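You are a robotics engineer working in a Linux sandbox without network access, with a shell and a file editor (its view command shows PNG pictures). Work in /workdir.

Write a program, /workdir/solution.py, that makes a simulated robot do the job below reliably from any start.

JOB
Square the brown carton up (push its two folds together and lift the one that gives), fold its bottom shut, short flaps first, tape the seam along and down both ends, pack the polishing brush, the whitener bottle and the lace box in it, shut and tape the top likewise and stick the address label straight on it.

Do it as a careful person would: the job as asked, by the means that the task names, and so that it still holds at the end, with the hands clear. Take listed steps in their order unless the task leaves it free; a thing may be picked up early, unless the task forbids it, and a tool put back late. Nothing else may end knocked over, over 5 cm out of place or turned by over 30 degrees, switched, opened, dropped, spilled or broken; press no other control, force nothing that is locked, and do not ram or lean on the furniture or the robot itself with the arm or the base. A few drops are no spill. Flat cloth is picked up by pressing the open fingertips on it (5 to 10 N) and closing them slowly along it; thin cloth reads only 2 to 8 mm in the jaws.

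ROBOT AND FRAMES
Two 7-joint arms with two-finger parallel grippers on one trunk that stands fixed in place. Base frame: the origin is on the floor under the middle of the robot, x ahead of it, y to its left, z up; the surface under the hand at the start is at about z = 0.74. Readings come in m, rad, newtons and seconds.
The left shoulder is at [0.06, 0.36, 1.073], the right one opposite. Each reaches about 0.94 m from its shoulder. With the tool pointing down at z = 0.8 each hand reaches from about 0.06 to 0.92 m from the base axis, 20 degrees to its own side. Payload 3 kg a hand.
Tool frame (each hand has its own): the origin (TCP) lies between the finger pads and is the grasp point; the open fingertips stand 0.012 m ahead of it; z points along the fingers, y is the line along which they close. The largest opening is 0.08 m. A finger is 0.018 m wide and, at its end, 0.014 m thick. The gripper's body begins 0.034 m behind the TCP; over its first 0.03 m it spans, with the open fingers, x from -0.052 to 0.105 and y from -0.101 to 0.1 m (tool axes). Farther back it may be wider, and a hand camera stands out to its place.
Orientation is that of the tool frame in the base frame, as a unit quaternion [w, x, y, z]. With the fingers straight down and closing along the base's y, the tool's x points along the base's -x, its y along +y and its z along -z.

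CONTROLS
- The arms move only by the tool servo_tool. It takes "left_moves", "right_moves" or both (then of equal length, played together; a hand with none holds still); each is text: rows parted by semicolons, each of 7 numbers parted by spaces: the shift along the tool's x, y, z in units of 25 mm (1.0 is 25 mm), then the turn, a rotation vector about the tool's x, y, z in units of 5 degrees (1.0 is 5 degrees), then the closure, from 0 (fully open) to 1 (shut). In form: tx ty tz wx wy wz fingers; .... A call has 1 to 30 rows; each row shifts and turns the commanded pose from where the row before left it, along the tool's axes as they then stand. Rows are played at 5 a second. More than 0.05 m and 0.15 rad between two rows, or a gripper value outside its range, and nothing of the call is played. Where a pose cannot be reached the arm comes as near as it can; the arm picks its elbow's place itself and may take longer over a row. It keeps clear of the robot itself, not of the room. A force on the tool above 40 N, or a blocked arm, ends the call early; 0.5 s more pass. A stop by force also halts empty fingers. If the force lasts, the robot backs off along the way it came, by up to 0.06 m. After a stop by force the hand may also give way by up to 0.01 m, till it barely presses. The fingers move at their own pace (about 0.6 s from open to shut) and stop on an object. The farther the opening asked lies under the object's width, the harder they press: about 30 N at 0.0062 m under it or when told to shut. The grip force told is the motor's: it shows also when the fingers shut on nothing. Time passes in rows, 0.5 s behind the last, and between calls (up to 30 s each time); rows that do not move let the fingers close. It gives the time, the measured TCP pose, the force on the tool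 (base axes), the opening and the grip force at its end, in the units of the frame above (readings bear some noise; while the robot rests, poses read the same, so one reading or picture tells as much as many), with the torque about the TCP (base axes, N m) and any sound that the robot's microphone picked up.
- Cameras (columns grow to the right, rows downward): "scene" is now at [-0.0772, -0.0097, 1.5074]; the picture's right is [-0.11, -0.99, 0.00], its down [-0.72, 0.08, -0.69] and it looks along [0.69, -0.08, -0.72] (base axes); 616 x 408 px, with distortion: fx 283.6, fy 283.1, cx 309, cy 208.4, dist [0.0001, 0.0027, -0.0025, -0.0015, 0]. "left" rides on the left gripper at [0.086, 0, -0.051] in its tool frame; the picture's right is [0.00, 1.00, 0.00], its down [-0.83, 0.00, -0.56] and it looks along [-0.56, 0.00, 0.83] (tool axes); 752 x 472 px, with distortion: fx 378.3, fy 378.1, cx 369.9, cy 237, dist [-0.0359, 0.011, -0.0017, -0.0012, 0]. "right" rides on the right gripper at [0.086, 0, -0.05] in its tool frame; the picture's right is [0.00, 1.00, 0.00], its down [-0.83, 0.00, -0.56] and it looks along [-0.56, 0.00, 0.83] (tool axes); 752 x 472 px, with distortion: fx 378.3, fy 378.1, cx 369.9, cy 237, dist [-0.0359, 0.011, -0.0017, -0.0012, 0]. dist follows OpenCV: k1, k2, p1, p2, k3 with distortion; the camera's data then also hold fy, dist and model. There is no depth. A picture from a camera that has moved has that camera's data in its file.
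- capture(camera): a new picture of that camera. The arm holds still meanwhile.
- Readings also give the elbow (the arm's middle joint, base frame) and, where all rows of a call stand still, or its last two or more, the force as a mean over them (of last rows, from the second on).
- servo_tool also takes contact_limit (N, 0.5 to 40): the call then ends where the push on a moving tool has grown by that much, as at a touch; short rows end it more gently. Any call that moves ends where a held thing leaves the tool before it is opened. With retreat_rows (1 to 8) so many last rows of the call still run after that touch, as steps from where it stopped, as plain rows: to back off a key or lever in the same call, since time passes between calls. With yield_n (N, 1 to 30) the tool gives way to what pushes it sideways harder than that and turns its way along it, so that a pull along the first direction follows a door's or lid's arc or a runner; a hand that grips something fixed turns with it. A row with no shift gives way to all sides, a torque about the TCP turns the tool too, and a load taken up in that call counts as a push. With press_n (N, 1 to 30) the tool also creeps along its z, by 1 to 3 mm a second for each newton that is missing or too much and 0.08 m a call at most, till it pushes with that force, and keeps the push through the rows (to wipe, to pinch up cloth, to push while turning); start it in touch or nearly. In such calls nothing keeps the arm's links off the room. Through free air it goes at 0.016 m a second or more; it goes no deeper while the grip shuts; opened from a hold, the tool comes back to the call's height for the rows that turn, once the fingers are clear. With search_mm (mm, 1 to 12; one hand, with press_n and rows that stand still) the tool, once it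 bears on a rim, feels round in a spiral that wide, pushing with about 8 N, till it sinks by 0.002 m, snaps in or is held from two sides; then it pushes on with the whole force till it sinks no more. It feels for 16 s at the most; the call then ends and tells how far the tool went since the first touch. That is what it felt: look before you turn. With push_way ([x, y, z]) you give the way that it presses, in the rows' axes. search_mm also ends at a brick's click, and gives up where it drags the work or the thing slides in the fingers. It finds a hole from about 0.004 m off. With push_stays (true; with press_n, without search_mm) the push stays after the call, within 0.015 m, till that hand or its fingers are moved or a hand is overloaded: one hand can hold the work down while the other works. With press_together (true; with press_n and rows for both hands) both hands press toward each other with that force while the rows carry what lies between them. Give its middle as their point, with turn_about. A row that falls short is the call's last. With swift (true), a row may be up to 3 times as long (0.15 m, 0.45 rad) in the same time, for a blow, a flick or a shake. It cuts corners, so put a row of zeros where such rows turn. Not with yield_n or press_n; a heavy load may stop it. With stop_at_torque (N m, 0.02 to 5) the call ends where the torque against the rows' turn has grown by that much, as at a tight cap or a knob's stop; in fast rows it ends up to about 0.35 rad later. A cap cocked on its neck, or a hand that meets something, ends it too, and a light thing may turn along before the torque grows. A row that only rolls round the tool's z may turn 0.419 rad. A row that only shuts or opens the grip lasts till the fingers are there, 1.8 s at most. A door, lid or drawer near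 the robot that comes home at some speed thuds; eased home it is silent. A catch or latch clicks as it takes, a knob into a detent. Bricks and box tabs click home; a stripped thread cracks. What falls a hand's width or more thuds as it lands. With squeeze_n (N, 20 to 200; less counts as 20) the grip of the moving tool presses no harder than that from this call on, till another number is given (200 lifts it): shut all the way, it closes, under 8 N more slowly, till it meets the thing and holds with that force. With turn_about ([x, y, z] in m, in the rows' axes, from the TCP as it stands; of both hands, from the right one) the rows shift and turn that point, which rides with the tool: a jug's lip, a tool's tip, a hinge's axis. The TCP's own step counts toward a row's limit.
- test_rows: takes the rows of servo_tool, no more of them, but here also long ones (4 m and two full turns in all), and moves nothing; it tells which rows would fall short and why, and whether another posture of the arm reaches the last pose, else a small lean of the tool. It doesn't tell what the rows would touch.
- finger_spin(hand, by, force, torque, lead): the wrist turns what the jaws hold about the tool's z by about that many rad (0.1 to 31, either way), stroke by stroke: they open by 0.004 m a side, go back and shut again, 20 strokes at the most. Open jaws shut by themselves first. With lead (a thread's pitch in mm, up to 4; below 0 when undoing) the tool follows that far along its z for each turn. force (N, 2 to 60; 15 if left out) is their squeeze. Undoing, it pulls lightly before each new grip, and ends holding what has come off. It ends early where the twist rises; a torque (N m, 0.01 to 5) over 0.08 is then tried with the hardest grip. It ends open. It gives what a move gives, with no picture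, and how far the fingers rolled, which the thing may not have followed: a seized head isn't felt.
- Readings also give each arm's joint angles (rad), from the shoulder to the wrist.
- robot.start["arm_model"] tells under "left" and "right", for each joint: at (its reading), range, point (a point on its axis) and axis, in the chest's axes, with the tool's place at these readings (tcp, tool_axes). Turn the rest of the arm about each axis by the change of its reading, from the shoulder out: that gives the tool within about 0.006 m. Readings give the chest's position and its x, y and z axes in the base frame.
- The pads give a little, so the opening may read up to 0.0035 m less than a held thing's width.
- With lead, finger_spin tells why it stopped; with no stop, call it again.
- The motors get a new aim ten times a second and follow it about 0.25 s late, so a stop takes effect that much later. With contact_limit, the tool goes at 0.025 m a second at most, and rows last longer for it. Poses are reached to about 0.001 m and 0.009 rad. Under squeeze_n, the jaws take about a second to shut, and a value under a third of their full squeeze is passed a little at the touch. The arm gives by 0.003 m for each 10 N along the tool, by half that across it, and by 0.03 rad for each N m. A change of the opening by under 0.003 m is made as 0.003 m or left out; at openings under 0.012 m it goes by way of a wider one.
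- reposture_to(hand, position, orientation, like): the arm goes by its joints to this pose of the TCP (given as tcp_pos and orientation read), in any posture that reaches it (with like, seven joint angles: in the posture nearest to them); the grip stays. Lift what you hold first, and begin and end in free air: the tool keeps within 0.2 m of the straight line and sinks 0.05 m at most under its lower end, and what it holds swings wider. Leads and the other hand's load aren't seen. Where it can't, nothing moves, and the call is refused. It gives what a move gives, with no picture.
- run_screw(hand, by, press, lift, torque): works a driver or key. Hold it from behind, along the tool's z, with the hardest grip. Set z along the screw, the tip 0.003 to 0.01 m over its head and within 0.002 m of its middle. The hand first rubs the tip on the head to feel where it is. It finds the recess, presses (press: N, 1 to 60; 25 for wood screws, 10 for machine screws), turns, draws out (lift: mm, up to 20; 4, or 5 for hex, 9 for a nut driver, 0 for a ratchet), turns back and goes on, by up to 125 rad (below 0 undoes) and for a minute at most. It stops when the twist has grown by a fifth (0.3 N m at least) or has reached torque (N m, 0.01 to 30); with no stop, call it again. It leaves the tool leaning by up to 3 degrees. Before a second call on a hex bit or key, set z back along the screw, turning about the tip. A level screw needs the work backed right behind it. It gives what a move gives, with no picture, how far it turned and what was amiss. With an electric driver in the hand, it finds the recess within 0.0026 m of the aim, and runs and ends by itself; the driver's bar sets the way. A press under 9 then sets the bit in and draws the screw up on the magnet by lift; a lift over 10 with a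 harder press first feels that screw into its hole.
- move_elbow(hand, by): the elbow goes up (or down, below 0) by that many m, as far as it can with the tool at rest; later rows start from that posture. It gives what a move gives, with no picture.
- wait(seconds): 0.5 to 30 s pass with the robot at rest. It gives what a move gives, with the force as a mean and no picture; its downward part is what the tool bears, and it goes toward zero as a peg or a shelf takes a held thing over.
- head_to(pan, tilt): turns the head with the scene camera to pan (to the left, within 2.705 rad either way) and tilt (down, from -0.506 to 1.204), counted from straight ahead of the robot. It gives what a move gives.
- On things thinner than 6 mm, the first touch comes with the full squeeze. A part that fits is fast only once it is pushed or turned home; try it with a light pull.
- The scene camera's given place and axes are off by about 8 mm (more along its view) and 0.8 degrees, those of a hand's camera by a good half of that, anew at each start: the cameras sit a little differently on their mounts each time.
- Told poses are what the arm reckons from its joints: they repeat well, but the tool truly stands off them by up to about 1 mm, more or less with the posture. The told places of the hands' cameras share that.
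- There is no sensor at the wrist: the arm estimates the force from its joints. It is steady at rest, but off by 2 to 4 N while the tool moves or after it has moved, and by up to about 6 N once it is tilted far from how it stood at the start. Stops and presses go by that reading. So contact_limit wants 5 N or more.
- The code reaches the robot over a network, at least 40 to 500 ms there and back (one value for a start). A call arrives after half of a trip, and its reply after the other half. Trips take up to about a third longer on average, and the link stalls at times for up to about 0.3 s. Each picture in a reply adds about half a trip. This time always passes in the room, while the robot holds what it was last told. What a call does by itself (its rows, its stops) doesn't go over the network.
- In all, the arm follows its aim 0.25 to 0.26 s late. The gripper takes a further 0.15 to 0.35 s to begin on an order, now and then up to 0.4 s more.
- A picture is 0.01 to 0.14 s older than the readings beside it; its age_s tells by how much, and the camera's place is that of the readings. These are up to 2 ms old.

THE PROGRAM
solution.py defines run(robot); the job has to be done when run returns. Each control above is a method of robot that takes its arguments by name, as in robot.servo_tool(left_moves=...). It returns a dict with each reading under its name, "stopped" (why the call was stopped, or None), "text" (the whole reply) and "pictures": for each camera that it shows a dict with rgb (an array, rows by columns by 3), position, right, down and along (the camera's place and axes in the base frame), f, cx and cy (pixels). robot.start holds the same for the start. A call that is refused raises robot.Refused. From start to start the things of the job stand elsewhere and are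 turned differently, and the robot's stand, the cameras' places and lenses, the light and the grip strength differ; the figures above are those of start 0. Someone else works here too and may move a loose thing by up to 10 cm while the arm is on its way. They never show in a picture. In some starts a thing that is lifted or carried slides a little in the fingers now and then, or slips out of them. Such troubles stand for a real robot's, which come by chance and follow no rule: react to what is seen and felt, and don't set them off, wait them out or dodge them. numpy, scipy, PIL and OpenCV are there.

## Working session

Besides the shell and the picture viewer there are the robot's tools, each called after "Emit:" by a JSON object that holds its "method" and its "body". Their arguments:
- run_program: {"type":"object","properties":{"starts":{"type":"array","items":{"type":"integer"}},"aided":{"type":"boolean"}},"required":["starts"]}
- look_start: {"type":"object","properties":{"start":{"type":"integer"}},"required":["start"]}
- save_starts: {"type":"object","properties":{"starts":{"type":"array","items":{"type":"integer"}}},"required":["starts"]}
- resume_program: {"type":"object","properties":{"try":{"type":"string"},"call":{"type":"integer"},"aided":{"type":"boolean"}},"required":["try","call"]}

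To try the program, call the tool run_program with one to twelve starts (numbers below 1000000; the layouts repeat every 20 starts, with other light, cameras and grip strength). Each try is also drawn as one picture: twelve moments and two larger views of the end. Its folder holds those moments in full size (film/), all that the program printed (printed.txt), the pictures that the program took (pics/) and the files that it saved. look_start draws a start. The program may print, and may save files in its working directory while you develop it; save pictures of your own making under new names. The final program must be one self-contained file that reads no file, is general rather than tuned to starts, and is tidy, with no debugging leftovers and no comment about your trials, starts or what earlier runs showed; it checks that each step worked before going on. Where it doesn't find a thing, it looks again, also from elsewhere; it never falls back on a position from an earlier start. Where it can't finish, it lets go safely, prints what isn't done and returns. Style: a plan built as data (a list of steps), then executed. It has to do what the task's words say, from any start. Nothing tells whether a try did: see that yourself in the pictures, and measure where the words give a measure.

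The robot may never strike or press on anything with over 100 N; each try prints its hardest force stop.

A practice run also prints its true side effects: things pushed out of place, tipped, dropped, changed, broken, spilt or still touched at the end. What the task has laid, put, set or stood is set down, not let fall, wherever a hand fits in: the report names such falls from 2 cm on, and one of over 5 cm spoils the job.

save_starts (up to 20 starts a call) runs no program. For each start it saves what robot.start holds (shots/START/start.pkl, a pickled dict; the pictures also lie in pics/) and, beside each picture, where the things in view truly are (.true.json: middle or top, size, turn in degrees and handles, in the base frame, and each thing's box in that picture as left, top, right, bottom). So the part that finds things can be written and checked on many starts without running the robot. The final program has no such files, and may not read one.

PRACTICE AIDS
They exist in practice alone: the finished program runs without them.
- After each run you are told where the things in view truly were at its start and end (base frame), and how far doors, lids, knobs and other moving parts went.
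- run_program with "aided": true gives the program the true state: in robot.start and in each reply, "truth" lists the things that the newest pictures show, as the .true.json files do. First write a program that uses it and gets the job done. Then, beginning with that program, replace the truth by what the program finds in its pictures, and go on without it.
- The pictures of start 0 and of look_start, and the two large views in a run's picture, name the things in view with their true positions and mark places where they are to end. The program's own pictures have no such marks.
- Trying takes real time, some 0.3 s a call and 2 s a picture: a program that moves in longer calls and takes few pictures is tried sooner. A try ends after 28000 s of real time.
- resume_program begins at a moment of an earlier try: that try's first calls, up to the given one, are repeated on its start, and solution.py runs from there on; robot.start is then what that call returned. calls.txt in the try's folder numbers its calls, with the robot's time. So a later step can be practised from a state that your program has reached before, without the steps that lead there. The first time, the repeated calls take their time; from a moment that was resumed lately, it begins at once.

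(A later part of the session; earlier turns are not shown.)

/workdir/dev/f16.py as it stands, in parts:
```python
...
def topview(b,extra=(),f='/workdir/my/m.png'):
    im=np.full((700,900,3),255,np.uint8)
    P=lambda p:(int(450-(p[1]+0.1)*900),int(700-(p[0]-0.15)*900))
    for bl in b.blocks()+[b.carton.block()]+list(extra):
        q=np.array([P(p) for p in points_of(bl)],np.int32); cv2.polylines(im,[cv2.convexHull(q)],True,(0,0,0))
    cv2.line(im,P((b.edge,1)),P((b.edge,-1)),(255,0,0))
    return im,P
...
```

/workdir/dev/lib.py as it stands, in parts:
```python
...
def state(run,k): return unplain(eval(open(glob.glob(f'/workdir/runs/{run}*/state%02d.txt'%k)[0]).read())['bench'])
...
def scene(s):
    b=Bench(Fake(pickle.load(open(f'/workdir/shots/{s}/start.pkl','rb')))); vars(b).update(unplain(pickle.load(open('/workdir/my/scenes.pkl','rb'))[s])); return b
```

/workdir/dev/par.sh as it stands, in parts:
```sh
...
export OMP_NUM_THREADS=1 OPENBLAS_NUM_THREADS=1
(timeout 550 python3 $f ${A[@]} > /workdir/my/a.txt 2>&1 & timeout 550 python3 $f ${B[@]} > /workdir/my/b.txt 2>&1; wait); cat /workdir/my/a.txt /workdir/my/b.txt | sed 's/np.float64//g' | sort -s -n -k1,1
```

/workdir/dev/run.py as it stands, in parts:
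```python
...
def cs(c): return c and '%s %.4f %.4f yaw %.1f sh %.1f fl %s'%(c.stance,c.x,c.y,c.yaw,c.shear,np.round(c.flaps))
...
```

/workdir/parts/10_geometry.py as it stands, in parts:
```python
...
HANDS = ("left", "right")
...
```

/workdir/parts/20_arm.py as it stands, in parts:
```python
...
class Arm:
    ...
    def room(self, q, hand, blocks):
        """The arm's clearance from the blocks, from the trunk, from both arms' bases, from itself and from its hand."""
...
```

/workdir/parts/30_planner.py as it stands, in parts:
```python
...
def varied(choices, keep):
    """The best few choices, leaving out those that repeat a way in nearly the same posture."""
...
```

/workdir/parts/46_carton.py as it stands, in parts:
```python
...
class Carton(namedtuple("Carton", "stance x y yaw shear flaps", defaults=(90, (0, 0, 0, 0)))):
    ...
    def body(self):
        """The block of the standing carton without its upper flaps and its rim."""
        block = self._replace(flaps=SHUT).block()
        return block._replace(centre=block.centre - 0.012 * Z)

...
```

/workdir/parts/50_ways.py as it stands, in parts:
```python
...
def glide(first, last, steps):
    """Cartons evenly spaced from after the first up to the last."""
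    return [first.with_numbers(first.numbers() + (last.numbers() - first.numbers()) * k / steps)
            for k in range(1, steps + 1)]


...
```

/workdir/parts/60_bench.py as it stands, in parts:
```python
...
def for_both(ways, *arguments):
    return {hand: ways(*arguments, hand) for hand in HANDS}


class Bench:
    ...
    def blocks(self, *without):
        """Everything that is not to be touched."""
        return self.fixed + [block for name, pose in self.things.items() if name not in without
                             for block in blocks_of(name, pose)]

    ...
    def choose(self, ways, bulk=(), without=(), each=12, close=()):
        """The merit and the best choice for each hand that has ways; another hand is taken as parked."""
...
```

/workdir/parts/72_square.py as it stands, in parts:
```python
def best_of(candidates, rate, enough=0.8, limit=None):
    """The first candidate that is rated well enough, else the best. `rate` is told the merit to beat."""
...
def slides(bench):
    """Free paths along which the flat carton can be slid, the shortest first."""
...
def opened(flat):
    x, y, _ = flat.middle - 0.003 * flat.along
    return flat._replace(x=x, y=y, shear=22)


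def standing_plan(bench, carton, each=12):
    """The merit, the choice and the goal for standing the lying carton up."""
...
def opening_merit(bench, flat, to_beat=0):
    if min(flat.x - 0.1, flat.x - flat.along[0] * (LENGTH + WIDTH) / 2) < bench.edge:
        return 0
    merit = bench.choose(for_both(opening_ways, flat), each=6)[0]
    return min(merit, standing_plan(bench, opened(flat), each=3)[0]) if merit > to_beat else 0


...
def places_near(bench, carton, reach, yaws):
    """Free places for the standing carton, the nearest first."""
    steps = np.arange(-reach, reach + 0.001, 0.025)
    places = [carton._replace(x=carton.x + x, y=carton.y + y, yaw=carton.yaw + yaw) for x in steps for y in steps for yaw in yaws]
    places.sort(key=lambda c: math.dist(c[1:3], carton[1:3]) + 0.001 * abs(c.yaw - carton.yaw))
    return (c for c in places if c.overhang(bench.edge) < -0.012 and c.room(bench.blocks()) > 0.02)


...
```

```bash
cd /workdir; cat > dev/f21.py <<'EOF'
exec(open('/workdir/dev/lib.py').read())
exec(open('/workdir/dev/f16.py').read().split("if __name__")[0].split('\n',1)[1])
b=scene(5); print(cs(b.carton),opening_merit(b,b.carton),b.choose(for_both(opening_ways,b.carton),each=6)[0],standing_plan(b,opened(b.carton))[0])
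print(cs(state('034',5)['carton']), [cs(state('033',k)['carton']) for k in (2,3,4)] if glob.glob('runs/033*/state04.txt') else '')
def rate(path,to_beat):
    m=opening_merit(b,path[-1],to_beat); return min(m,2*b.choose(for_both(dragging_ways,path),each=4)[0]) if m>to_beat else 0
m,path=best_of(slides(b),rate,0.9); print(m,cs(path[-1]))
m,ch,goal=standing_plan(b,opened(path[-1])); print(m,cs(goal)); carton=goal; b.carton=goal
n=0
for sq in itertools.islice(places_near(b,carton._replace(shear=90),0.1,(0,-15,15,-30,30)),150):
    sh=sq._replace(shear=135); path=[carton,*glide(carton,sq,5),*glide(sq,sh,4),*glide(sh,sq,4)]
    r=min(c.room(b.blocks()) for c in path[2:])
    if r>0.012 and n<8:
        n+=1; w=for_both(pinching_ways,path); print(cs(sq),[[(c.way.side,round(c.merit,2)) for c in varied(b.planner.rate(h,w[h],b.blocks(),[carton.body()],each=12),3)] for h in HANDS])
im,P=topview(b); cv2.imwrite('my/m.png',im)
EOF
python3 dev/f21.py | sed 's/np.float64//g'
```

```text
lying 0.5151 -0.3286 yaw -87.7 sh 2.0 fl [-0.  0.  0. -0.] 0 0 0.9417185619668811Traceback (most recent call last):
  File "/workdir/dev/f21.py", line 4, in <module>
    print(cs(state('034',5)['carton']), [cs(state('033',k)['carton']) for k in (2,3,4)] if glob.glob('runs/033*/state04.txt') else '')
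                                            ~~~~~^^^^^^^^^
  File "<string>", line 17, in state
IndexError: list index out of range
```

```bash
cd /workdir; sed -i '/state(.034/d' dev/f21.py; grep -h "^[0-9] " runs/03[2345]_start5/printed.txt | cut -c1-110; python3 dev/f21.py | sed 's/np.float64//g'
```

```text
0 find the things t=35 real 34 cpu 7 lying 0.5134 -0.3302 yaw -88.0 sh 2.1 fl [-0.  0. -0. -0.] | [0.514, -0.2
1 slide the flat carton  t=79 real 46 cpu 14 lying 0.4230 -0.3295 yaw -63.0 sh 2.0 fl [0. 0. 0. 0.] | [0.391, 
2 open the carton t=112 real 35 cpu 2 lying 0.4208 -0.3262 yaw -63.0 sh 23.5 fl [0. 0. 0. 0.] | [0.391, -0.258
3 stand it bottom up t=117 real 3 cpu 0 lying 0.4208 -0.3262 yaw -63.0 sh 23.5 fl [0. 0. 0. 0.] | [0.391, -0.2
3 probe t=126 real 8 cpu 0 lying 0.4208 -0.3262 yaw -63.0 sh 23.5 fl [0. 0. 0. 0.] | [0.391, -0.258, 0.742] -6
1 slide the flat carton  t=89 real 58 cpu 27 lying 0.4385 -0.3301 yaw -52.8 sh 2.1 fl [-0.  0.  0.  0.] | [0.3
2 open the carton t=125 real 33 cpu 2 lying 0.4360 -0.3227 yaw -51.5 sh 23.2 fl [0. 0. 0. 0.] | [0.393, -0.264
3 stand it bottom up t=150 real 23 cpu 2 bottom up 0.5084 -0.2462 yaw -52.8 sh 32.6 fl [3. 1. 4. 5.] | [0.429,
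4 square it t=183 real 37 cpu 2 bottom up 0.5087 -0.2690 yaw -53.4 sh 89.0 fl [3. 1. 1. 3.] | [0.44, -0.323, 0
5 bring it within reach t=339 real 198 cpu 110 bottom up 0.4773 -0.2420 yaw -61.7 sh 79.6 fl [4. 2. 1. 1.] | [
6 fold the bottom's shor t=371 real 23 cpu 2 bottom up 0.4742 -0.2385 yaw -65.7 sh 86.3 fl [  3. 101.  -1. 102
7 fold the bottom's long t=408 real 23 cpu 2 bottom up 0.4733 -0.2424 yaw -66.0 sh 86.5 fl [48. 90. 51. 89.] |
lying 0.5151 -0.3286 yaw -87.7 sh 2.0 fl [-0.  0.  0. -0.] 0 0 0.9417185619668811
0.9172216091353066 lying 0.5151 -0.3586 yaw -117.7 sh 2.0 fl [-0.  0.  0. -0.]
0.918352642685706 bottom up 0.4722 -0.3328 yaw -117.7 sh 40.0 fl [0 0 0 0]
bottom up 0.4722 -0.3328 yaw -117.7 sh 90.0 fl [0 0 0 0] [[(-1, (1.18)), (-1, (1.18)), (-1, (1.16))], [(1, (1.35)), (1, (1.33)), (1, (1.3))]]
bottom up 0.4722 -0.3328 yaw -102.7 sh 90.0 fl [0 0 0 0] [[(-1, (1.17)), (-1, (1.14)), (-1, (1.06))], [(1, (1.32)), (1, (1.3)), (1, (1.27))]]
bottom up 0.4722 -0.3328 yaw -132.7 sh 90.0 fl [0 0 0 0] [[(-1, (0.17))], [(1, (1.42)), (1, (1.37)), (1, (1.33))]]
bottom up 0.4722 -0.3078 yaw -117.7 sh 90.0 fl [0 0 0 0] [[(-1, (1.19)), (-1, (1.16)), (-1, (1.16))], [(1, (1.37)), (1, (1.33)), (1, (1.32))]]
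bottom up 0.4972 -0.3328 yaw -117.7 sh 90.0 fl [0 0 0 0] [[(-1, (0.98)), (-1, (0.95)), (-1, (0.93))], [(1, (1.34)), (1, (1.34)), (1, (1.3))]]
bottom up 0.4472 -0.3328 yaw -117.7 sh 90.0 fl [0 0 0 0] [[(-1, (1.19)), (-1, (1.18)), (-1, (1.16))], [(1, (1.36)), (1, (1.33)), (1, (1.32))]]
bottom up 0.4722 -0.3578 yaw -117.7 sh 90.0 fl [0 0 0 0] [[(-1, (0.82)), (-1, (0.76)), (-1, (0.67))], [(1, (1.34)), (1, (1.32)), (1, (1.3))]]
bottom up 0.4722 -0.3328 yaw -87.7 sh 90.0 fl [0 0 0 0] [[(-1, (1.19)), (-1, (1.15)), (-1, (1.11))], [(1, (1.3)), (1, (1.23)), (-1, (1.23))]]
```

```bash
cd /workdir; ls; wc -l parts/*
```

```text
__pycache__
dev
make.sh
mk.py
my
parts
pics
runs
shots
solution.py
start0
   114 parts/10_geometry.py
   101 parts/20_arm.py
   114 parts/30_planner.py
   240 parts/40_hands.py
   196 parts/44_views.py
   178 parts/46_carton.py
   345 parts/50_ways.py
   176 parts/60_bench.py
    58 parts/70_steps.py
   164 parts/72_square.py
   236 parts/74_shut.py
    70 parts/76_pack.py
    77 parts/78_label.py
    62 parts/80_plan.py
  2131 total
```

```bash
cd /workdir; cat parts/10_geometry.py parts/20_arm.py parts/30_planner.py
```

```text
import heapq
import itertools
import math
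from collections import namedtuple
from functools import partial

import cv2
import numpy as np
from scipy.optimize import least_squares
from scipy.spatial.transform import Rotation

HANDS = ("left", "right")
OTHER = {"left": "right", "right": "left"}
TABLE = 0.74
TIP = 0.012
OPEN = 0.08
STIFFNESS = 2500
GENTLE, FIRM = 20, 200
X, Y, Z = np.eye(3)
CAMERA = np.array([0.086, 0, -0.05])

Pose = namedtuple("Pose", "p R gap")
Block = namedtuple("Block", "centre axes half")


class Trouble(Exception):
    """A step did not work out."""


# ---------------------------------------------------------------- geometry

def vec(*values):
    return np.array(values, float)


def unit(v):
    return np.asarray(v, float) / np.linalg.norm(v)


def sin(degrees):
    return math.sin(math.radians(degrees))


def cos(degrees):
    return math.cos(math.radians(degrees))


def heading(degrees):
    return vec(cos(degrees), sin(degrees), 0)


def bearing(v):
    return math.degrees(math.atan2(v[1], v[0]))


def wrap(degrees, period=360):
    return (degrees + period / 2) % period - period / 2


def cross(a, b):
    return vec(a[1] * b[2] - a[2] * b[1], a[2] * b[0] - a[0] * b[2], a[0] * b[1] - a[1] * b[0])


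def turn(axis, degrees):
    """The matrix of a turn about a unit axis."""
    K = np.array([[0, -axis[2], axis[1]], [axis[2], 0, -axis[0]], [-axis[1], axis[0], 0]])
    return np.eye(3) + sin(degrees) * K + (1 - cos(degrees)) * K @ K


def tool_axes(fingers, camera):
    """The tool's axes with the fingers along one direction and the camera towards another."""
    z = unit(fingers)
    x = unit(camera - z * (camera @ z))
    return np.column_stack([x, cross(z, x), z])


def leaning(towards, degrees):
    """The fingers' direction when the wrist leans from upright towards a level direction."""
    return -Z * cos(degrees) - towards * sin(degrees)


def placed(point, R, own, gap):
    """The pose that brings a point of the tool (own, in its axes) to a point of the room."""
    return Pose(point - R @ own, R, gap)


def shifted(pose, by, gap=None):
    return Pose(pose.p + by, pose.R, pose.gap if gap is None else gap)


def upright_block(xy, yaw, length, width, low, high):
    return Block(vec(xy[0], xy[1], (low + high) / 2), turn(Z, yaw), vec(length, width, high - low) / 2)


def points_of(block):
    return block.centre + (np.array(list(itertools.product(np.linspace(-1, 1, 5), repeat=3))) * block.half) @ block.axes.T


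def clearance(centres, radii, blocks):
    """The least distance from balls (... x m x 3) to any of the blocks."""
    least = np.full(centres.shape[:-2], 1.0)
    for block in blocks:
        out = np.abs((centres - block.centre) @ block.axes) - block.half
        inside = np.minimum(np.maximum(np.maximum(out[..., 0], out[..., 1]), out[..., 2]), 0)
        np.maximum(out, 0, out=out)
        least = np.minimum(least, (np.sqrt(np.einsum("...i,...i", out, out)) + inside - radii).min(-1))
    return least


def between(a, ra, b, rb):
    """The least distance between two sets of balls."""
    square = (a * a).sum(-1)[..., :, None] + (b * b).sum(-1)[..., None, :] - 2 * a @ b.swapaxes(-1, -2)
    return (np.sqrt(np.maximum(square, 0)) - ra[:, None] - rb).min((-1, -2))


# ---------------------------------------------------------------- the arms

def _hand_balls():
    fingers = [((0, s * y, z), r) for s in (-1, 1)
               for y, z, r in ((0.007, 0.004, 0.009), (0.011, -0.009, 0.010), (0.017, -0.023, 0.012))]
    body = [((0, y, -0.055), 0.022) for y in np.linspace(-0.08, 0.08, 7)]
    body += [((0, y, -0.08), 0.028) for y in np.linspace(-0.075, 0.075, 5)]
    body += [((-0.037, 0, -0.062), 0.021), ((0.093, 0, -0.06), 0.02), ((0.06, 0, -0.075), 0.012)]
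    body += [((0, y, -0.12), 0.028) for y in (-0.06, 0.06)]
    body += [((0, 0, z), 0.048) for z in (-0.125, -0.165, -0.205, -0.24)]
    centres = np.array([c for c, _ in fingers + body], float)
    spread = np.zeros_like(centres)
    spread[:len(fingers), 1] = np.sign(centres[:len(fingers), 1]) / 2
    return centres, spread, np.array([r for _, r in fingers + body])


HAND_CENTRES, HAND_SPREAD, HAND_RADII = _hand_balls()
FINGER_BALLS = 6
NO_LOAD = (np.zeros((0, 3)), np.zeros(0))
TRUNK = Block(vec(-0.14, 0, 1.0), np.eye(3), vec(0.14, 0.11, 0.6))
FLOOR = upright_block((0.8, 0), 0, 1.2, 3, 0, TABLE)


def hand_balls(p, R, gap, load=NO_LOAD):
    """Balls that cover the hand and what it carries, for arrays of poses."""
    own = np.concatenate([HAND_CENTRES, load[0]])
    spread = np.concatenate([HAND_SPREAD, 0 * load[0]])
    own = own + np.asarray(gap)[..., None, None] * spread
    return p[..., None, :] + own @ R.swapaxes(-1, -2), np.concatenate([HAND_RADII, load[1]])


class Arm:
    """Kinematics and a ball model of one arm, for many postures at once."""

    def __init__(self, model, chest):
        self.at = np.array(model["at"])
        self.low, self.high = np.array(model["range"]).T
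        self.axis = np.array([unit(a) for a in model["axis"]])
        self.point = np.array(model["point"]) + chest
        self.tcp = np.array(model["tcp"]) + chest
        self.tool = Rotation.from_matrix(np.array(model["tool_axes"]).T).as_matrix()
        self.cross = np.array([np.cross(np.eye(3), a) for a in self.axis])
        self.inward = -np.sign(self.point[0, 1])
        column = self.point[0] - np.outer([0.0, 0.1, 0.2, 0.3], Z)
        self.bases = np.vstack([column, column * (1, -1, 1)]), np.tile((0.085, 0.072, 0.072, 0.09), 2)

    def forward(self, q):
        """Joint points, joint axes, TCP and tool axes of postures (n x 7)."""
        d = (q - self.at)[..., None, None]
        turns = np.eye(3) + np.sin(d) * self.cross + (1 - np.cos(d)) * (self.cross @ self.cross)
        R, t = np.broadcast_to(np.eye(3), (len(q), 3, 3)), np.zeros((len(q), 3))
        points, axes = np.empty((2, len(q), 7, 3))
        for i in range(7):
            points[:, i], axes[:, i] = R @ self.point[i] + t, R @ self.axis[i]
            R = R @ turns[:, i]
            t = points[:, i] - R @ self.point[i]
        return points, axes, R @ self.tcp + t, R @ self.tool

    def solve(self, q, p, R, steps, ease=0.0):
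        """Postures near q that reach the poses, and their misses; ease draws them away from the joints' ends."""
        middle, half = (self.low + self.high) / 2, (self.high - self.low) / 2
        for k in range(steps + 1):
            points, axes, tcp, tool = self.forward(q)
            error = np.hstack([p - tcp, 0.3 * Rotation.from_matrix(R @ tool.swapaxes(1, 2)).as_rotvec()])
            if k == steps:
                return q, np.linalg.norm(error, axis=1)
            J = np.concatenate([np.cross(axes, tcp[:, None] - points), 0.3 * axes], 2)
            u = (q - middle) / half
            free = -ease * (k < steps - 3) * (0.1 * u + 3 * u ** 7)
            rest = error - np.einsum("nij,ni->nj", J, free)
            step = (J @ np.linalg.solve(J.swapaxes(1, 2) @ J + 2e-4 * np.eye(6), rest[..., None]))[..., 0] + free
            q = np.clip(q + step / np.maximum(1, np.abs(step).max(1, keepdims=True) / 0.6), self.low, self.high)

    def slack(self, q):
        """How far a posture is from the nearest end of a joint, a stretched elbow counting as one."""
        return np.minimum(np.minimum(q - self.low, self.high - q).min(-1), 0.6 * (q[..., 3] - 0.55))

    def balls(self, q):
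        """Balls that cover shoulder (2), upper arm (5), forearm (5) and wrist (2)."""
        P, A, _, _ = self.forward(q.reshape(-1, 7))
        along = A[:, 4] * np.sign(np.sum(A[:, 4] * (P[:, 4] - P[:, 3]), 1))[:, None]
        out = [(P[:, 1] + k * A[:, 1], 0.075) for k in (-0.07, 0.07)]
        out += [(P[:, 1] + k * (P[:, 2] - P[:, 1]), 0.064) for k in (0.3, 0.55, 0.8)]
        out += [(P[:, 3] + k * A[:, 3], 0.064) for k in (-0.05, 0.05)]
        out += [(P[:, 4] - k * along, 0.06) for k in (0.3, 0.23)]
        out += [(P[:, 4] - k * along + 0.075 * self.inward * A[:, 5], 0.04) for k in (0.16, 0.1, 0.05)]
        out += [(P[:, 4] + k * self.inward * A[:, 5], 0.055) for k in (0.0, 0.07)]
        centres = np.stack([c for c, _ in out], 1)
        return centres.reshape(q.shape[:-1] + (len(out), 3)), np.array([r for _, r in out])

    def room(self, q, hand, blocks):
        """The arm's clearance from the blocks, from the trunk, from both arms' bases, from itself and from its hand."""
        centres, radii = self.balls(q)
        return np.minimum.reduce([
            clearance(centres, radii, [TRUNK, *blocks]),
            between(centres[..., 7:, :], radii[7:], *self.bases),
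            between(centres[..., 9:, :], radii[9:], centres[..., :2, :], radii[:2]),
            between(*hand, *self.bases),
            between(*hand, centres[..., :11, :], radii[:11] - 0.01 * (np.arange(11) > 1))])


# ---------------------------------------------------------------- choosing postures

Way = namedtuple("Way", "poses side cost note", defaults=(0, 0.0, None))
Choice = namedtuple("Choice", "way postures balls merit")
THOROUGH = 60


def merit(slack, room):
    """1 and more is comfortable, below 0 is impossible."""
    slack, room = (slack - 0.04) / 0.2, room / 0.02
    return np.minimum(np.minimum(slack, room), 1) + 0.1 * np.clip(slack, 0, 3) + 0.05 * np.clip(room, 0, 3)


class Planner:
    """Picks, among several ways to do a step, the one that leaves the arms most room."""

    def __init__(self, start):
        chest = np.array(start["chest position"])
        self.arms = {h: Arm(start["arm_model"][h], chest) for h in HANDS}
        self.random = np.random.default_rng(0)
        self.shunned = {h: [] for h in HANDS}

    def seeds(self, hand, targets, each):
        arm = self.arms[hand]
        n = len(targets) * each
        q = self.random.uniform([0, -0.6, -1.5, 1.2, -2.2, 0.4, arm.low[6] + 0.5],
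                                [0, 0.9, 1.5, 2.6, 2.2, 2.2, arm.high[6] - 0.5], (n, 7))
        offset = np.repeat(targets, each, 0) - arm.point[0]
        q[:, 0] = arm.axis[0, 2] * np.arctan2(offset[:, 1], offset[:, 0]) - 0.7 * q[:, 2]
        return np.clip(q, arm.low, arm.high)

    def rate(self, hand, ways, blocks, bulk=(), load=NO_LOAD, each=12, close=()):
        """Follows all ways from several postures, best first.

        Nothing may touch the blocks, only fingers and load the bulk, and only the hand what is close.
        """
        arm = self.arms[hand]
        p = np.array([[pose.p for pose in way.poses] for way in ways])
        R = np.array([[pose.R for pose in way.poses] for way in ways])
        centres, radii = hand_balls(p, R, [[pose.gap for pose in way.poses] for way in ways], load)
        body = slice(FINGER_BALLS, len(HAND_RADII))
        hand_room = np.minimum(2 * clearance(centres, radii, [TRUNK, *blocks]),
                               3 * clearance(centres[..., body, :], radii[body], [FLOOR, *bulk]) + 0.012).min(1)
        index = np.flatnonzero(hand_room > 0)
        if not len(index):
            return []
        middle = p.shape[1] // 2
        q = self.seeds(hand, p[index, middle], each)
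        index = np.repeat(index, each)
        q, miss = arm.solve(q, p[index, middle], R[index, middle], 14, ease=0.15)
        track = q[:, None]
        for k in (*range(middle - 1, -1, -1), *range(middle + 1, p.shape[1]), None):
            good = (miss < 0.003) & (arm.slack(q) > 0.04)
            index, track = index[good], track[good]
            if not len(index):
                return []
            if k is not None:
                neighbour = track[:, 0 if k < middle else -1]
                q, miss = arm.solve(neighbour, p[index, k], R[index, k], 3)
                miss += np.abs(q - neighbour).max(1) > 1.0
                track = np.concatenate([q[:, None], track] if k < middle else [track, q[:, None]], 1)
        room = arm.room(track, (centres[index], radii), [FLOOR, *blocks, *bulk, *close]).min(1)
        worth = merit(arm.slack(track).min(1), np.minimum(room, hand_room[index]))
        worth -= np.array([way.cost for way in ways])[index] * (worth > 0) * np.minimum(worth, 1)
        worth *= 1 - 0.04 * np.abs(track[:, 0, :3]).sum(1)
        for posture in self.shunned[hand]:
            worth *= np.where(np.abs(track - posture).max(2).min(1) < 0.3, 0.4, 1)
        links, link_radii = arm.balls(track)
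        return [Choice(ways[index[i]], track[i],
                       (np.concatenate([links[i], centres[index[i]]], 1), np.concatenate([link_radii, radii])),
                       worth[i]) for i in np.argsort(-worth) if worth[i] > 0]

    @staticmethod
    def pair(lefts, rights, keep=14):
        """The best two choices, one for each hand, that belong together and keep clear of each other."""
        best, best_merit = None, 0
        for side in {choice.way.side for choice in lefts}:
            L, R = (varied([c for c in choices if c.way.side == side], keep) for choices in (lefts, rights))
            if not L or not R:
                continue
            right_balls = np.array([c.balls[0] for c in R])
            for left in L:
                if left.merit <= best_merit:
                    break
                room = between(*left.balls, right_balls, R[0].balls[1]).min(1)
                own = np.array([c.merit for c in R])
                worth = np.minimum(np.minimum(own, left.merit), room / 0.02) + 0.01 * (own + left.merit) * (room > 0)
                if worth.max() > best_merit:
                    best, best_merit = {"left": left, "right": R[worth.argmax()]}, worth.max()
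        return best_merit, best


def beside(choices, centres, radii):
    """The merit and the best of the choices, given another arm that may be at any of some places (n x m x 3)."""
    best = (0, None)
    for choice in choices:
        if choice.merit <= best[0]:
            break
        room = between(choice.balls[0][:, None], choice.balls[1], centres, radii).min()
        best = max(best, (min(choice.merit, room / 0.02), choice), key=lambda rated: rated[0])
    return best


def varied(choices, keep):
    """The best few choices, leaving out those that repeat a way in nearly the same posture."""
    kept = []
    for choice in choices:
        if all(c.way is not choice.way or np.abs(c.postures[0] - choice.postures[0]).max() > 0.45 for c in kept):
            kept.append(choice)
            if len(kept) == keep:
                break
    return kept
```

```bash
cd /workdir; cat parts/40_hands.py
```

```text
# ---------------------------------------------------------------- moving

class Hands:
    """Drives both arms and keeps track of what they were told."""

    def __init__(self, robot):
        self.robot = robot
        self.planner = Planner(robot.start)
        self.now = robot.start
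        self.aim = {h: self.pose(h) for h in HANDS}
        self.load = {h: NO_LOAD for h in HANDS}
        self.trail = []

    def pose(self, hand):
        w, x, y, z = self.now[hand + "_orientation"]
        return Pose(np.array(self.now[hand + "_tcp_pos"]), Rotation.from_quat([x, y, z, w]).as_matrix(),
                    self.now[hand + "_finger_gap"])

    def posture(self, hand):
        return np.array(self.now[hand + "_joint angles"])

    def force(self, hand):
        return np.array(self.now[hand + "_contact_force"])

    def gap(self, hand):
        return self.now[hand + "_finger_gap"]

    def wait(self, seconds):
        self.now = self.robot.wait(seconds=seconds)

    def follow(self, tracks, step=0.04, swing=0.13, hold=0, **options):
        """Takes the hands through their poses together. Tells whether a touch ended it early."""
        rows = {h: [self.aim[h]] for h in tracks}
        for goals in zip(*tracks.values()):
            legs = {h: (rows[h][-1], goal, Rotation.from_matrix(rows[h][-1].R.T @ goal.R).as_rotvec())
                    for h, goal in zip(tracks, goals)}
            count = max(math.ceil(max(np.linalg.norm(b.p - a.p) / step, np.linalg.norm(w) / swing, 0.5) - 1e-6)
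                        for a, b, w in legs.values())
            for h, (a, b, w) in legs.items():
                rows[h] += [Pose(a.p + (b.p - a.p) * k, a.R @ Rotation.from_rotvec(w * k).as_matrix(), b.gap)
                            for k in np.arange(1, count + 1) / count]
        for h in rows:
            rows[h] += [rows[h][-1]] * hold
        for first in range(0, len(next(iter(rows.values()))) - 1, 30):
            part = {h: rows[h][first:first + 31] for h in rows}
            self.now = self.robot.servo_tool(**{h + "_moves": self.text(part[h]) for h in part}, **options)
            short = "out of reach" in self.now["text"]
            passed = [{**self.aim, **dict(zip(part, poses))} for poses in zip(*part.values())]
            if short or self.now["stopped"]:
                del passed[2 + np.argmin([sum(math.dist(aims[h].p, self.pose(h).p) for h in part) for aims in passed[1:]]):]
                passed[-1].update({h: self.pose(h)._replace(gap=passed[-1][h].gap) for h in part})
            self.trail += passed[:-1]
            self.aim = passed[-1]
            if "contact_limit" in options and "changed by" in (self.now["stopped"] or ""):
                return True
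            if short or self.now["stopped"]:
                self.fail({h: self.posture(h) for h in part},
                          self.now["stopped"] or next(line for line in self.now["text"].split("\n") if "out of reach" in line))
        return False

    def fail(self, postures, why):
        """Gives a move up, and has the planner prefer other postures from now on."""
        for hand, posture in postures.items():
            self.planner.shunned[hand].append(posture)
        raise Trouble(why)

    @staticmethod
    def text(poses):
        rows = []
        for a, b in zip(poses, poses[1:]):
            spin = Rotation.from_matrix(a.R.T @ b.R).as_rotvec(degrees=True) / 5
            closure = min(1.0, max(0.0, 1 - b.gap / OPEN))
            rows.append(" ".join(f"{v:.5f}" for v in (*(a.R.T @ (b.p - a.p) / 0.025), *spin, closure)))
        return ";".join(rows)

    def play(self, tracks, first, last=None, **options):
        return self.follow({h: poses[first:last] for h, poses in tracks.items()}, **options)

    def move(self, hand, *poses, **options):
        return self.follow({hand: poses}, **options)

    def shift(self, hand, by, gap=None, **options):
        return self.move(hand, shifted(self.aim[hand], by, gap), **options)

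    def grip(self, gaps, hold=3, **options):
        self.follow({h: [self.aim[h]._replace(gap=gap)] for h, gap in gaps.items()}, hold=hold, **options)

    def back_out(self, holding):
        """Goes back along the way that the hands came from free air; those that hold something stay shut."""
        trail = self.trail[::-1]
        try:
            if trail:
                self.follow({h: [aims[h]._replace(gap=0.0) if h in holding else aims[h] for aims in trail] for h in HANDS})
        except Trouble:
            self.grip({h: 0.0 if h in holding else min(self.gap(h) + 0.02, OPEN) for h in HANDS})
            self.follow({h: [shifted(self.aim[h], 0.07 * Z)] for h in HANDS}, step=0.01)
        finally:
            self.trail = []

    def alight(self, poses):
        """Comes down on something hard, so slowly at last that it does not knock."""
        self.follow({h: [shifted(pose, 0.02 * Z)] for h, pose in poses.items()}, step=0.02)
        self.follow({h: [shifted(pose, 0.007 * Z)] for h, pose in poses.items()}, step=0.005)
        self.follow({h: [pose] for h, pose in poses.items()}, step=0.0012, hold=1)

    def feel_down(self, hand, pose, above, below):
        """Lowers the hand until it bears on something near a pose. Gives the height of the first touch over that pose."""
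        self.move(hand, shifted(pose, above * Z), step=0.01, hold=1)
        free = self.force(hand)[2]
        while self.force(hand)[2] < free + 6:
            if self.aim[hand].p[2] < pose.p[2] - below:
                raise Trouble(f"the {hand} hand felt nothing")
            self.shift(hand, -0.003 * Z, hold=1)
        return self.aim[hand].p[2] + (self.force(hand)[2] - free) / STIFFNESS - pose.p[2]

    def balls(self, hand, q):
        """Balls that cover an arm, its hand and its load in postures q (n x 7)."""
        arm = self.planner.arms[hand]
        _, _, p, R = arm.forward(q)
        own = hand_balls(p, R, np.full(len(q), max(self.gap(hand), self.aim[hand].gap)), self.load[hand])
        links = arm.balls(q)
        return own, (np.concatenate([links[0], own[0]], 1), np.concatenate([links[1], own[1]]))

    def all_balls(self):
        sets = [self.planner.arms["left"].bases]
        for h in HANDS:
            centres, radii = self.balls(h, self.posture(h)[None])[1]
            sets.append((centres[0], radii))
        return [np.concatenate(column) for column in zip(*sets)]

    def rooms(self, hand, q, other, blocks):
        """For postures (n x 7), the clearance from the robot itself, from the other arm and from each block."""
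        own, whole = self.balls(hand, q)
        return np.column_stack([self.planner.arms[hand].room(q, own, []),
                                between(*whole, *self.balls(OTHER[hand], other[None])[1]) - 0.01,
                                *(clearance(*whole, [block]) for block in (TRUNK, *blocks))])

    def route(self, hand, begin, end, other, blocks):
        """Postures to pass through so that the arm gets from begin to end clear of everything, or None."""
        arm, random = self.planner.arms[hand], self.planner.random
        if np.abs(end - begin).max() < 0.02:
            return [end]
        ends = np.array([begin, end])
        tight = self.rooms(hand, ends, other, blocks)
        if tight[1].min() < -0.0105:
            return None

        def free(a, b, samples=22):
            line = (a[..., None, :] + (b - a)[..., None, :] * np.linspace(0, 1, samples)[:, None]).reshape(-1, 7)
            away = np.linalg.norm((line[:, None] - ends)[..., :6], axis=2)
            needed = np.minimum((tight - 0.004 + 0.015 * away[..., None]).min(1), 0.03)
            return (self.rooms(hand, line, other, blocks) > needed).reshape(-1, samples * tight.shape[1]).all(1)

        if free(begin, end)[0]:
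            return [end]
        firsts, lasts = [], []
        for spread in (0.25, 0.5, 0.8):
            vias = begin + (end - begin) * random.uniform(0, 1, (100, 1)) + random.normal(0, spread, (100, 7))
            vias = vias[arm.slack(vias) > 0.12]
            vias = vias[np.argsort(np.linalg.norm(vias - begin, axis=1) + np.linalg.norm(vias - end, axis=1))]
            vias = vias[free(vias, vias, 1)]
            opening, closing = free(begin, vias), free(vias, end)
            if (opening & closing).any():
                return [vias[opening & closing][0], end]
            firsts, lasts = firsts + list(vias[opening]), lasts + list(vias[closing])
        pairs = sorted(itertools.product(firsts, lasts), key=lambda pair: np.linalg.norm(np.diff([begin, *pair, end], axis=0), axis=1).sum())
        pairs = np.array(pairs[:150]).reshape(-1, 2, 7)
        pairs = pairs[free(pairs[:, 0], pairs[:, 1])]
        return [*pairs[0], end] if len(pairs) else None

    def swing(self, hand, end, pose=None, halvings=1):
        """Goes to a posture by the joints, in legs short enough to stay on the checked line. Tells whether it could."""
        begin = self.posture(hand)
        _, _, p, R = self.planner.arms[hand].forward(np.linspace(begin, end, 9))
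        far = np.abs((end - begin) * vec(1, 1, 1, 1, 0.7, 0.7, 0.4)).max()
        if far < 0.01 and not pose:
            return True
        if far < 1 and p[:, 2].min() > p[::8, 2].min() - 0.03 and np.linalg.norm(p[4] - p[::8].mean(0)) < 0.12:
            p, R, _ = pose or (p[-1], R[-1], None)
            x, y, z, w = Rotation.from_matrix(R).as_quat()
            try:
                self.now = self.robot.reposture_to(hand=hand, position=p.tolist(), orientation=[w, x, y, z], like=end.tolist())
            except self.robot.Refused:
                halvings -= 1
            else:
                self.aim[hand] = (self.pose(hand) if self.now["stopped"] else Pose(p, R, 0))._replace(gap=self.aim[hand].gap)
                if self.now["stopped"]:
                    self.fail({hand: end}, self.now["stopped"])
                return np.abs(self.posture(hand) - end).max() < 0.25
        return halvings >= 0 and self.swing(hand, (begin + end) / 2, None, halvings) and self.swing(hand, end, pose, halvings)

    def parkings(self, hand):
        """Postures high up on the arm's own side: the usual one, one farther out and one drawn in."""
        arm = self.planner.arms[hand]
        p = np.array([(0.42, 0.4, 1.2), (0.42, 0.6, 1.25), (0.3, 0.5, 1.35)]) * (1, -arm.inward, 1)
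        return arm.solve(np.tile(vec(0, -0.2, 0, 2.0, 0, 1.2, 0), (3, 1)), p, tool_axes(-Z, -X), 12)[0]

    def parked_balls(self, hand):
        return self.balls(hand, self.parkings(hand)[:1])[1]

    def moves_to(self, choices, blocks, busy):
        """Postures that take the arms, one at a time, to where their choices begin. One without parks, unless it is busy."""
        stations = [np.array([self.posture(h)] if h == busy else
                             [self.posture(h), *self.parkings(h), *(choices[h].postures[:1] if h in choices else ())])
                    for h in HANDS]
        goal = tuple(len(own) - 1 if h in choices or h == busy else 1 for h, own in zip(HANDS, stations))

        def effort(a, b):
            return sum(1 + np.linalg.norm(own[i] - own[j]) for own, i, j in zip(stations, a, b) if i != j)

        queue, moves = [(0, 0, (0, 0), (0, 0), 0)], {}
        while queue and goal not in moves:
            _, spent, before, state, k = heapq.heappop(queue)
            if state in moves:
                continue
            route = self.route(HANDS[k], stations[k][before[k]], stations[k][state[k]], stations[1 - k][state[1 - k]],
                               [FLOOR, *blocks]) if moves else []
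            if route is not None:
                moves[state] = moves.get(before, []) + [(HANDS[k], q) for q in route]
                for k, own in enumerate(stations):
                    for after in ((*state[:k], i, *state[k + 1:]) for i in range(1, len(own))):
                        far = spent + effort(state, after)
                        heapq.heappush(queue, (far + effort(after, goal), far, state, after, k))
        return moves.get(goal)

    def take_up(self, choices, blocks, busy=None):
        def pose_at(hand, q):
            return choices[hand].way.poses[0] if hand in choices and (q == choices[hand].postures[0]).all() else None

        self.trail = []
        for _ in range(4):
            moves = self.moves_to(choices, blocks, busy)
            if moves and all(self.swing(hand, q, pose_at(hand, q)) for hand, q in moves):
                return
        self.fail({h: choice.postures[0] for h, choice in choices.items()}, "the arms found no free way")

    def park(self, blocks, busy=None):
        self.take_up({}, blocks, busy)
```

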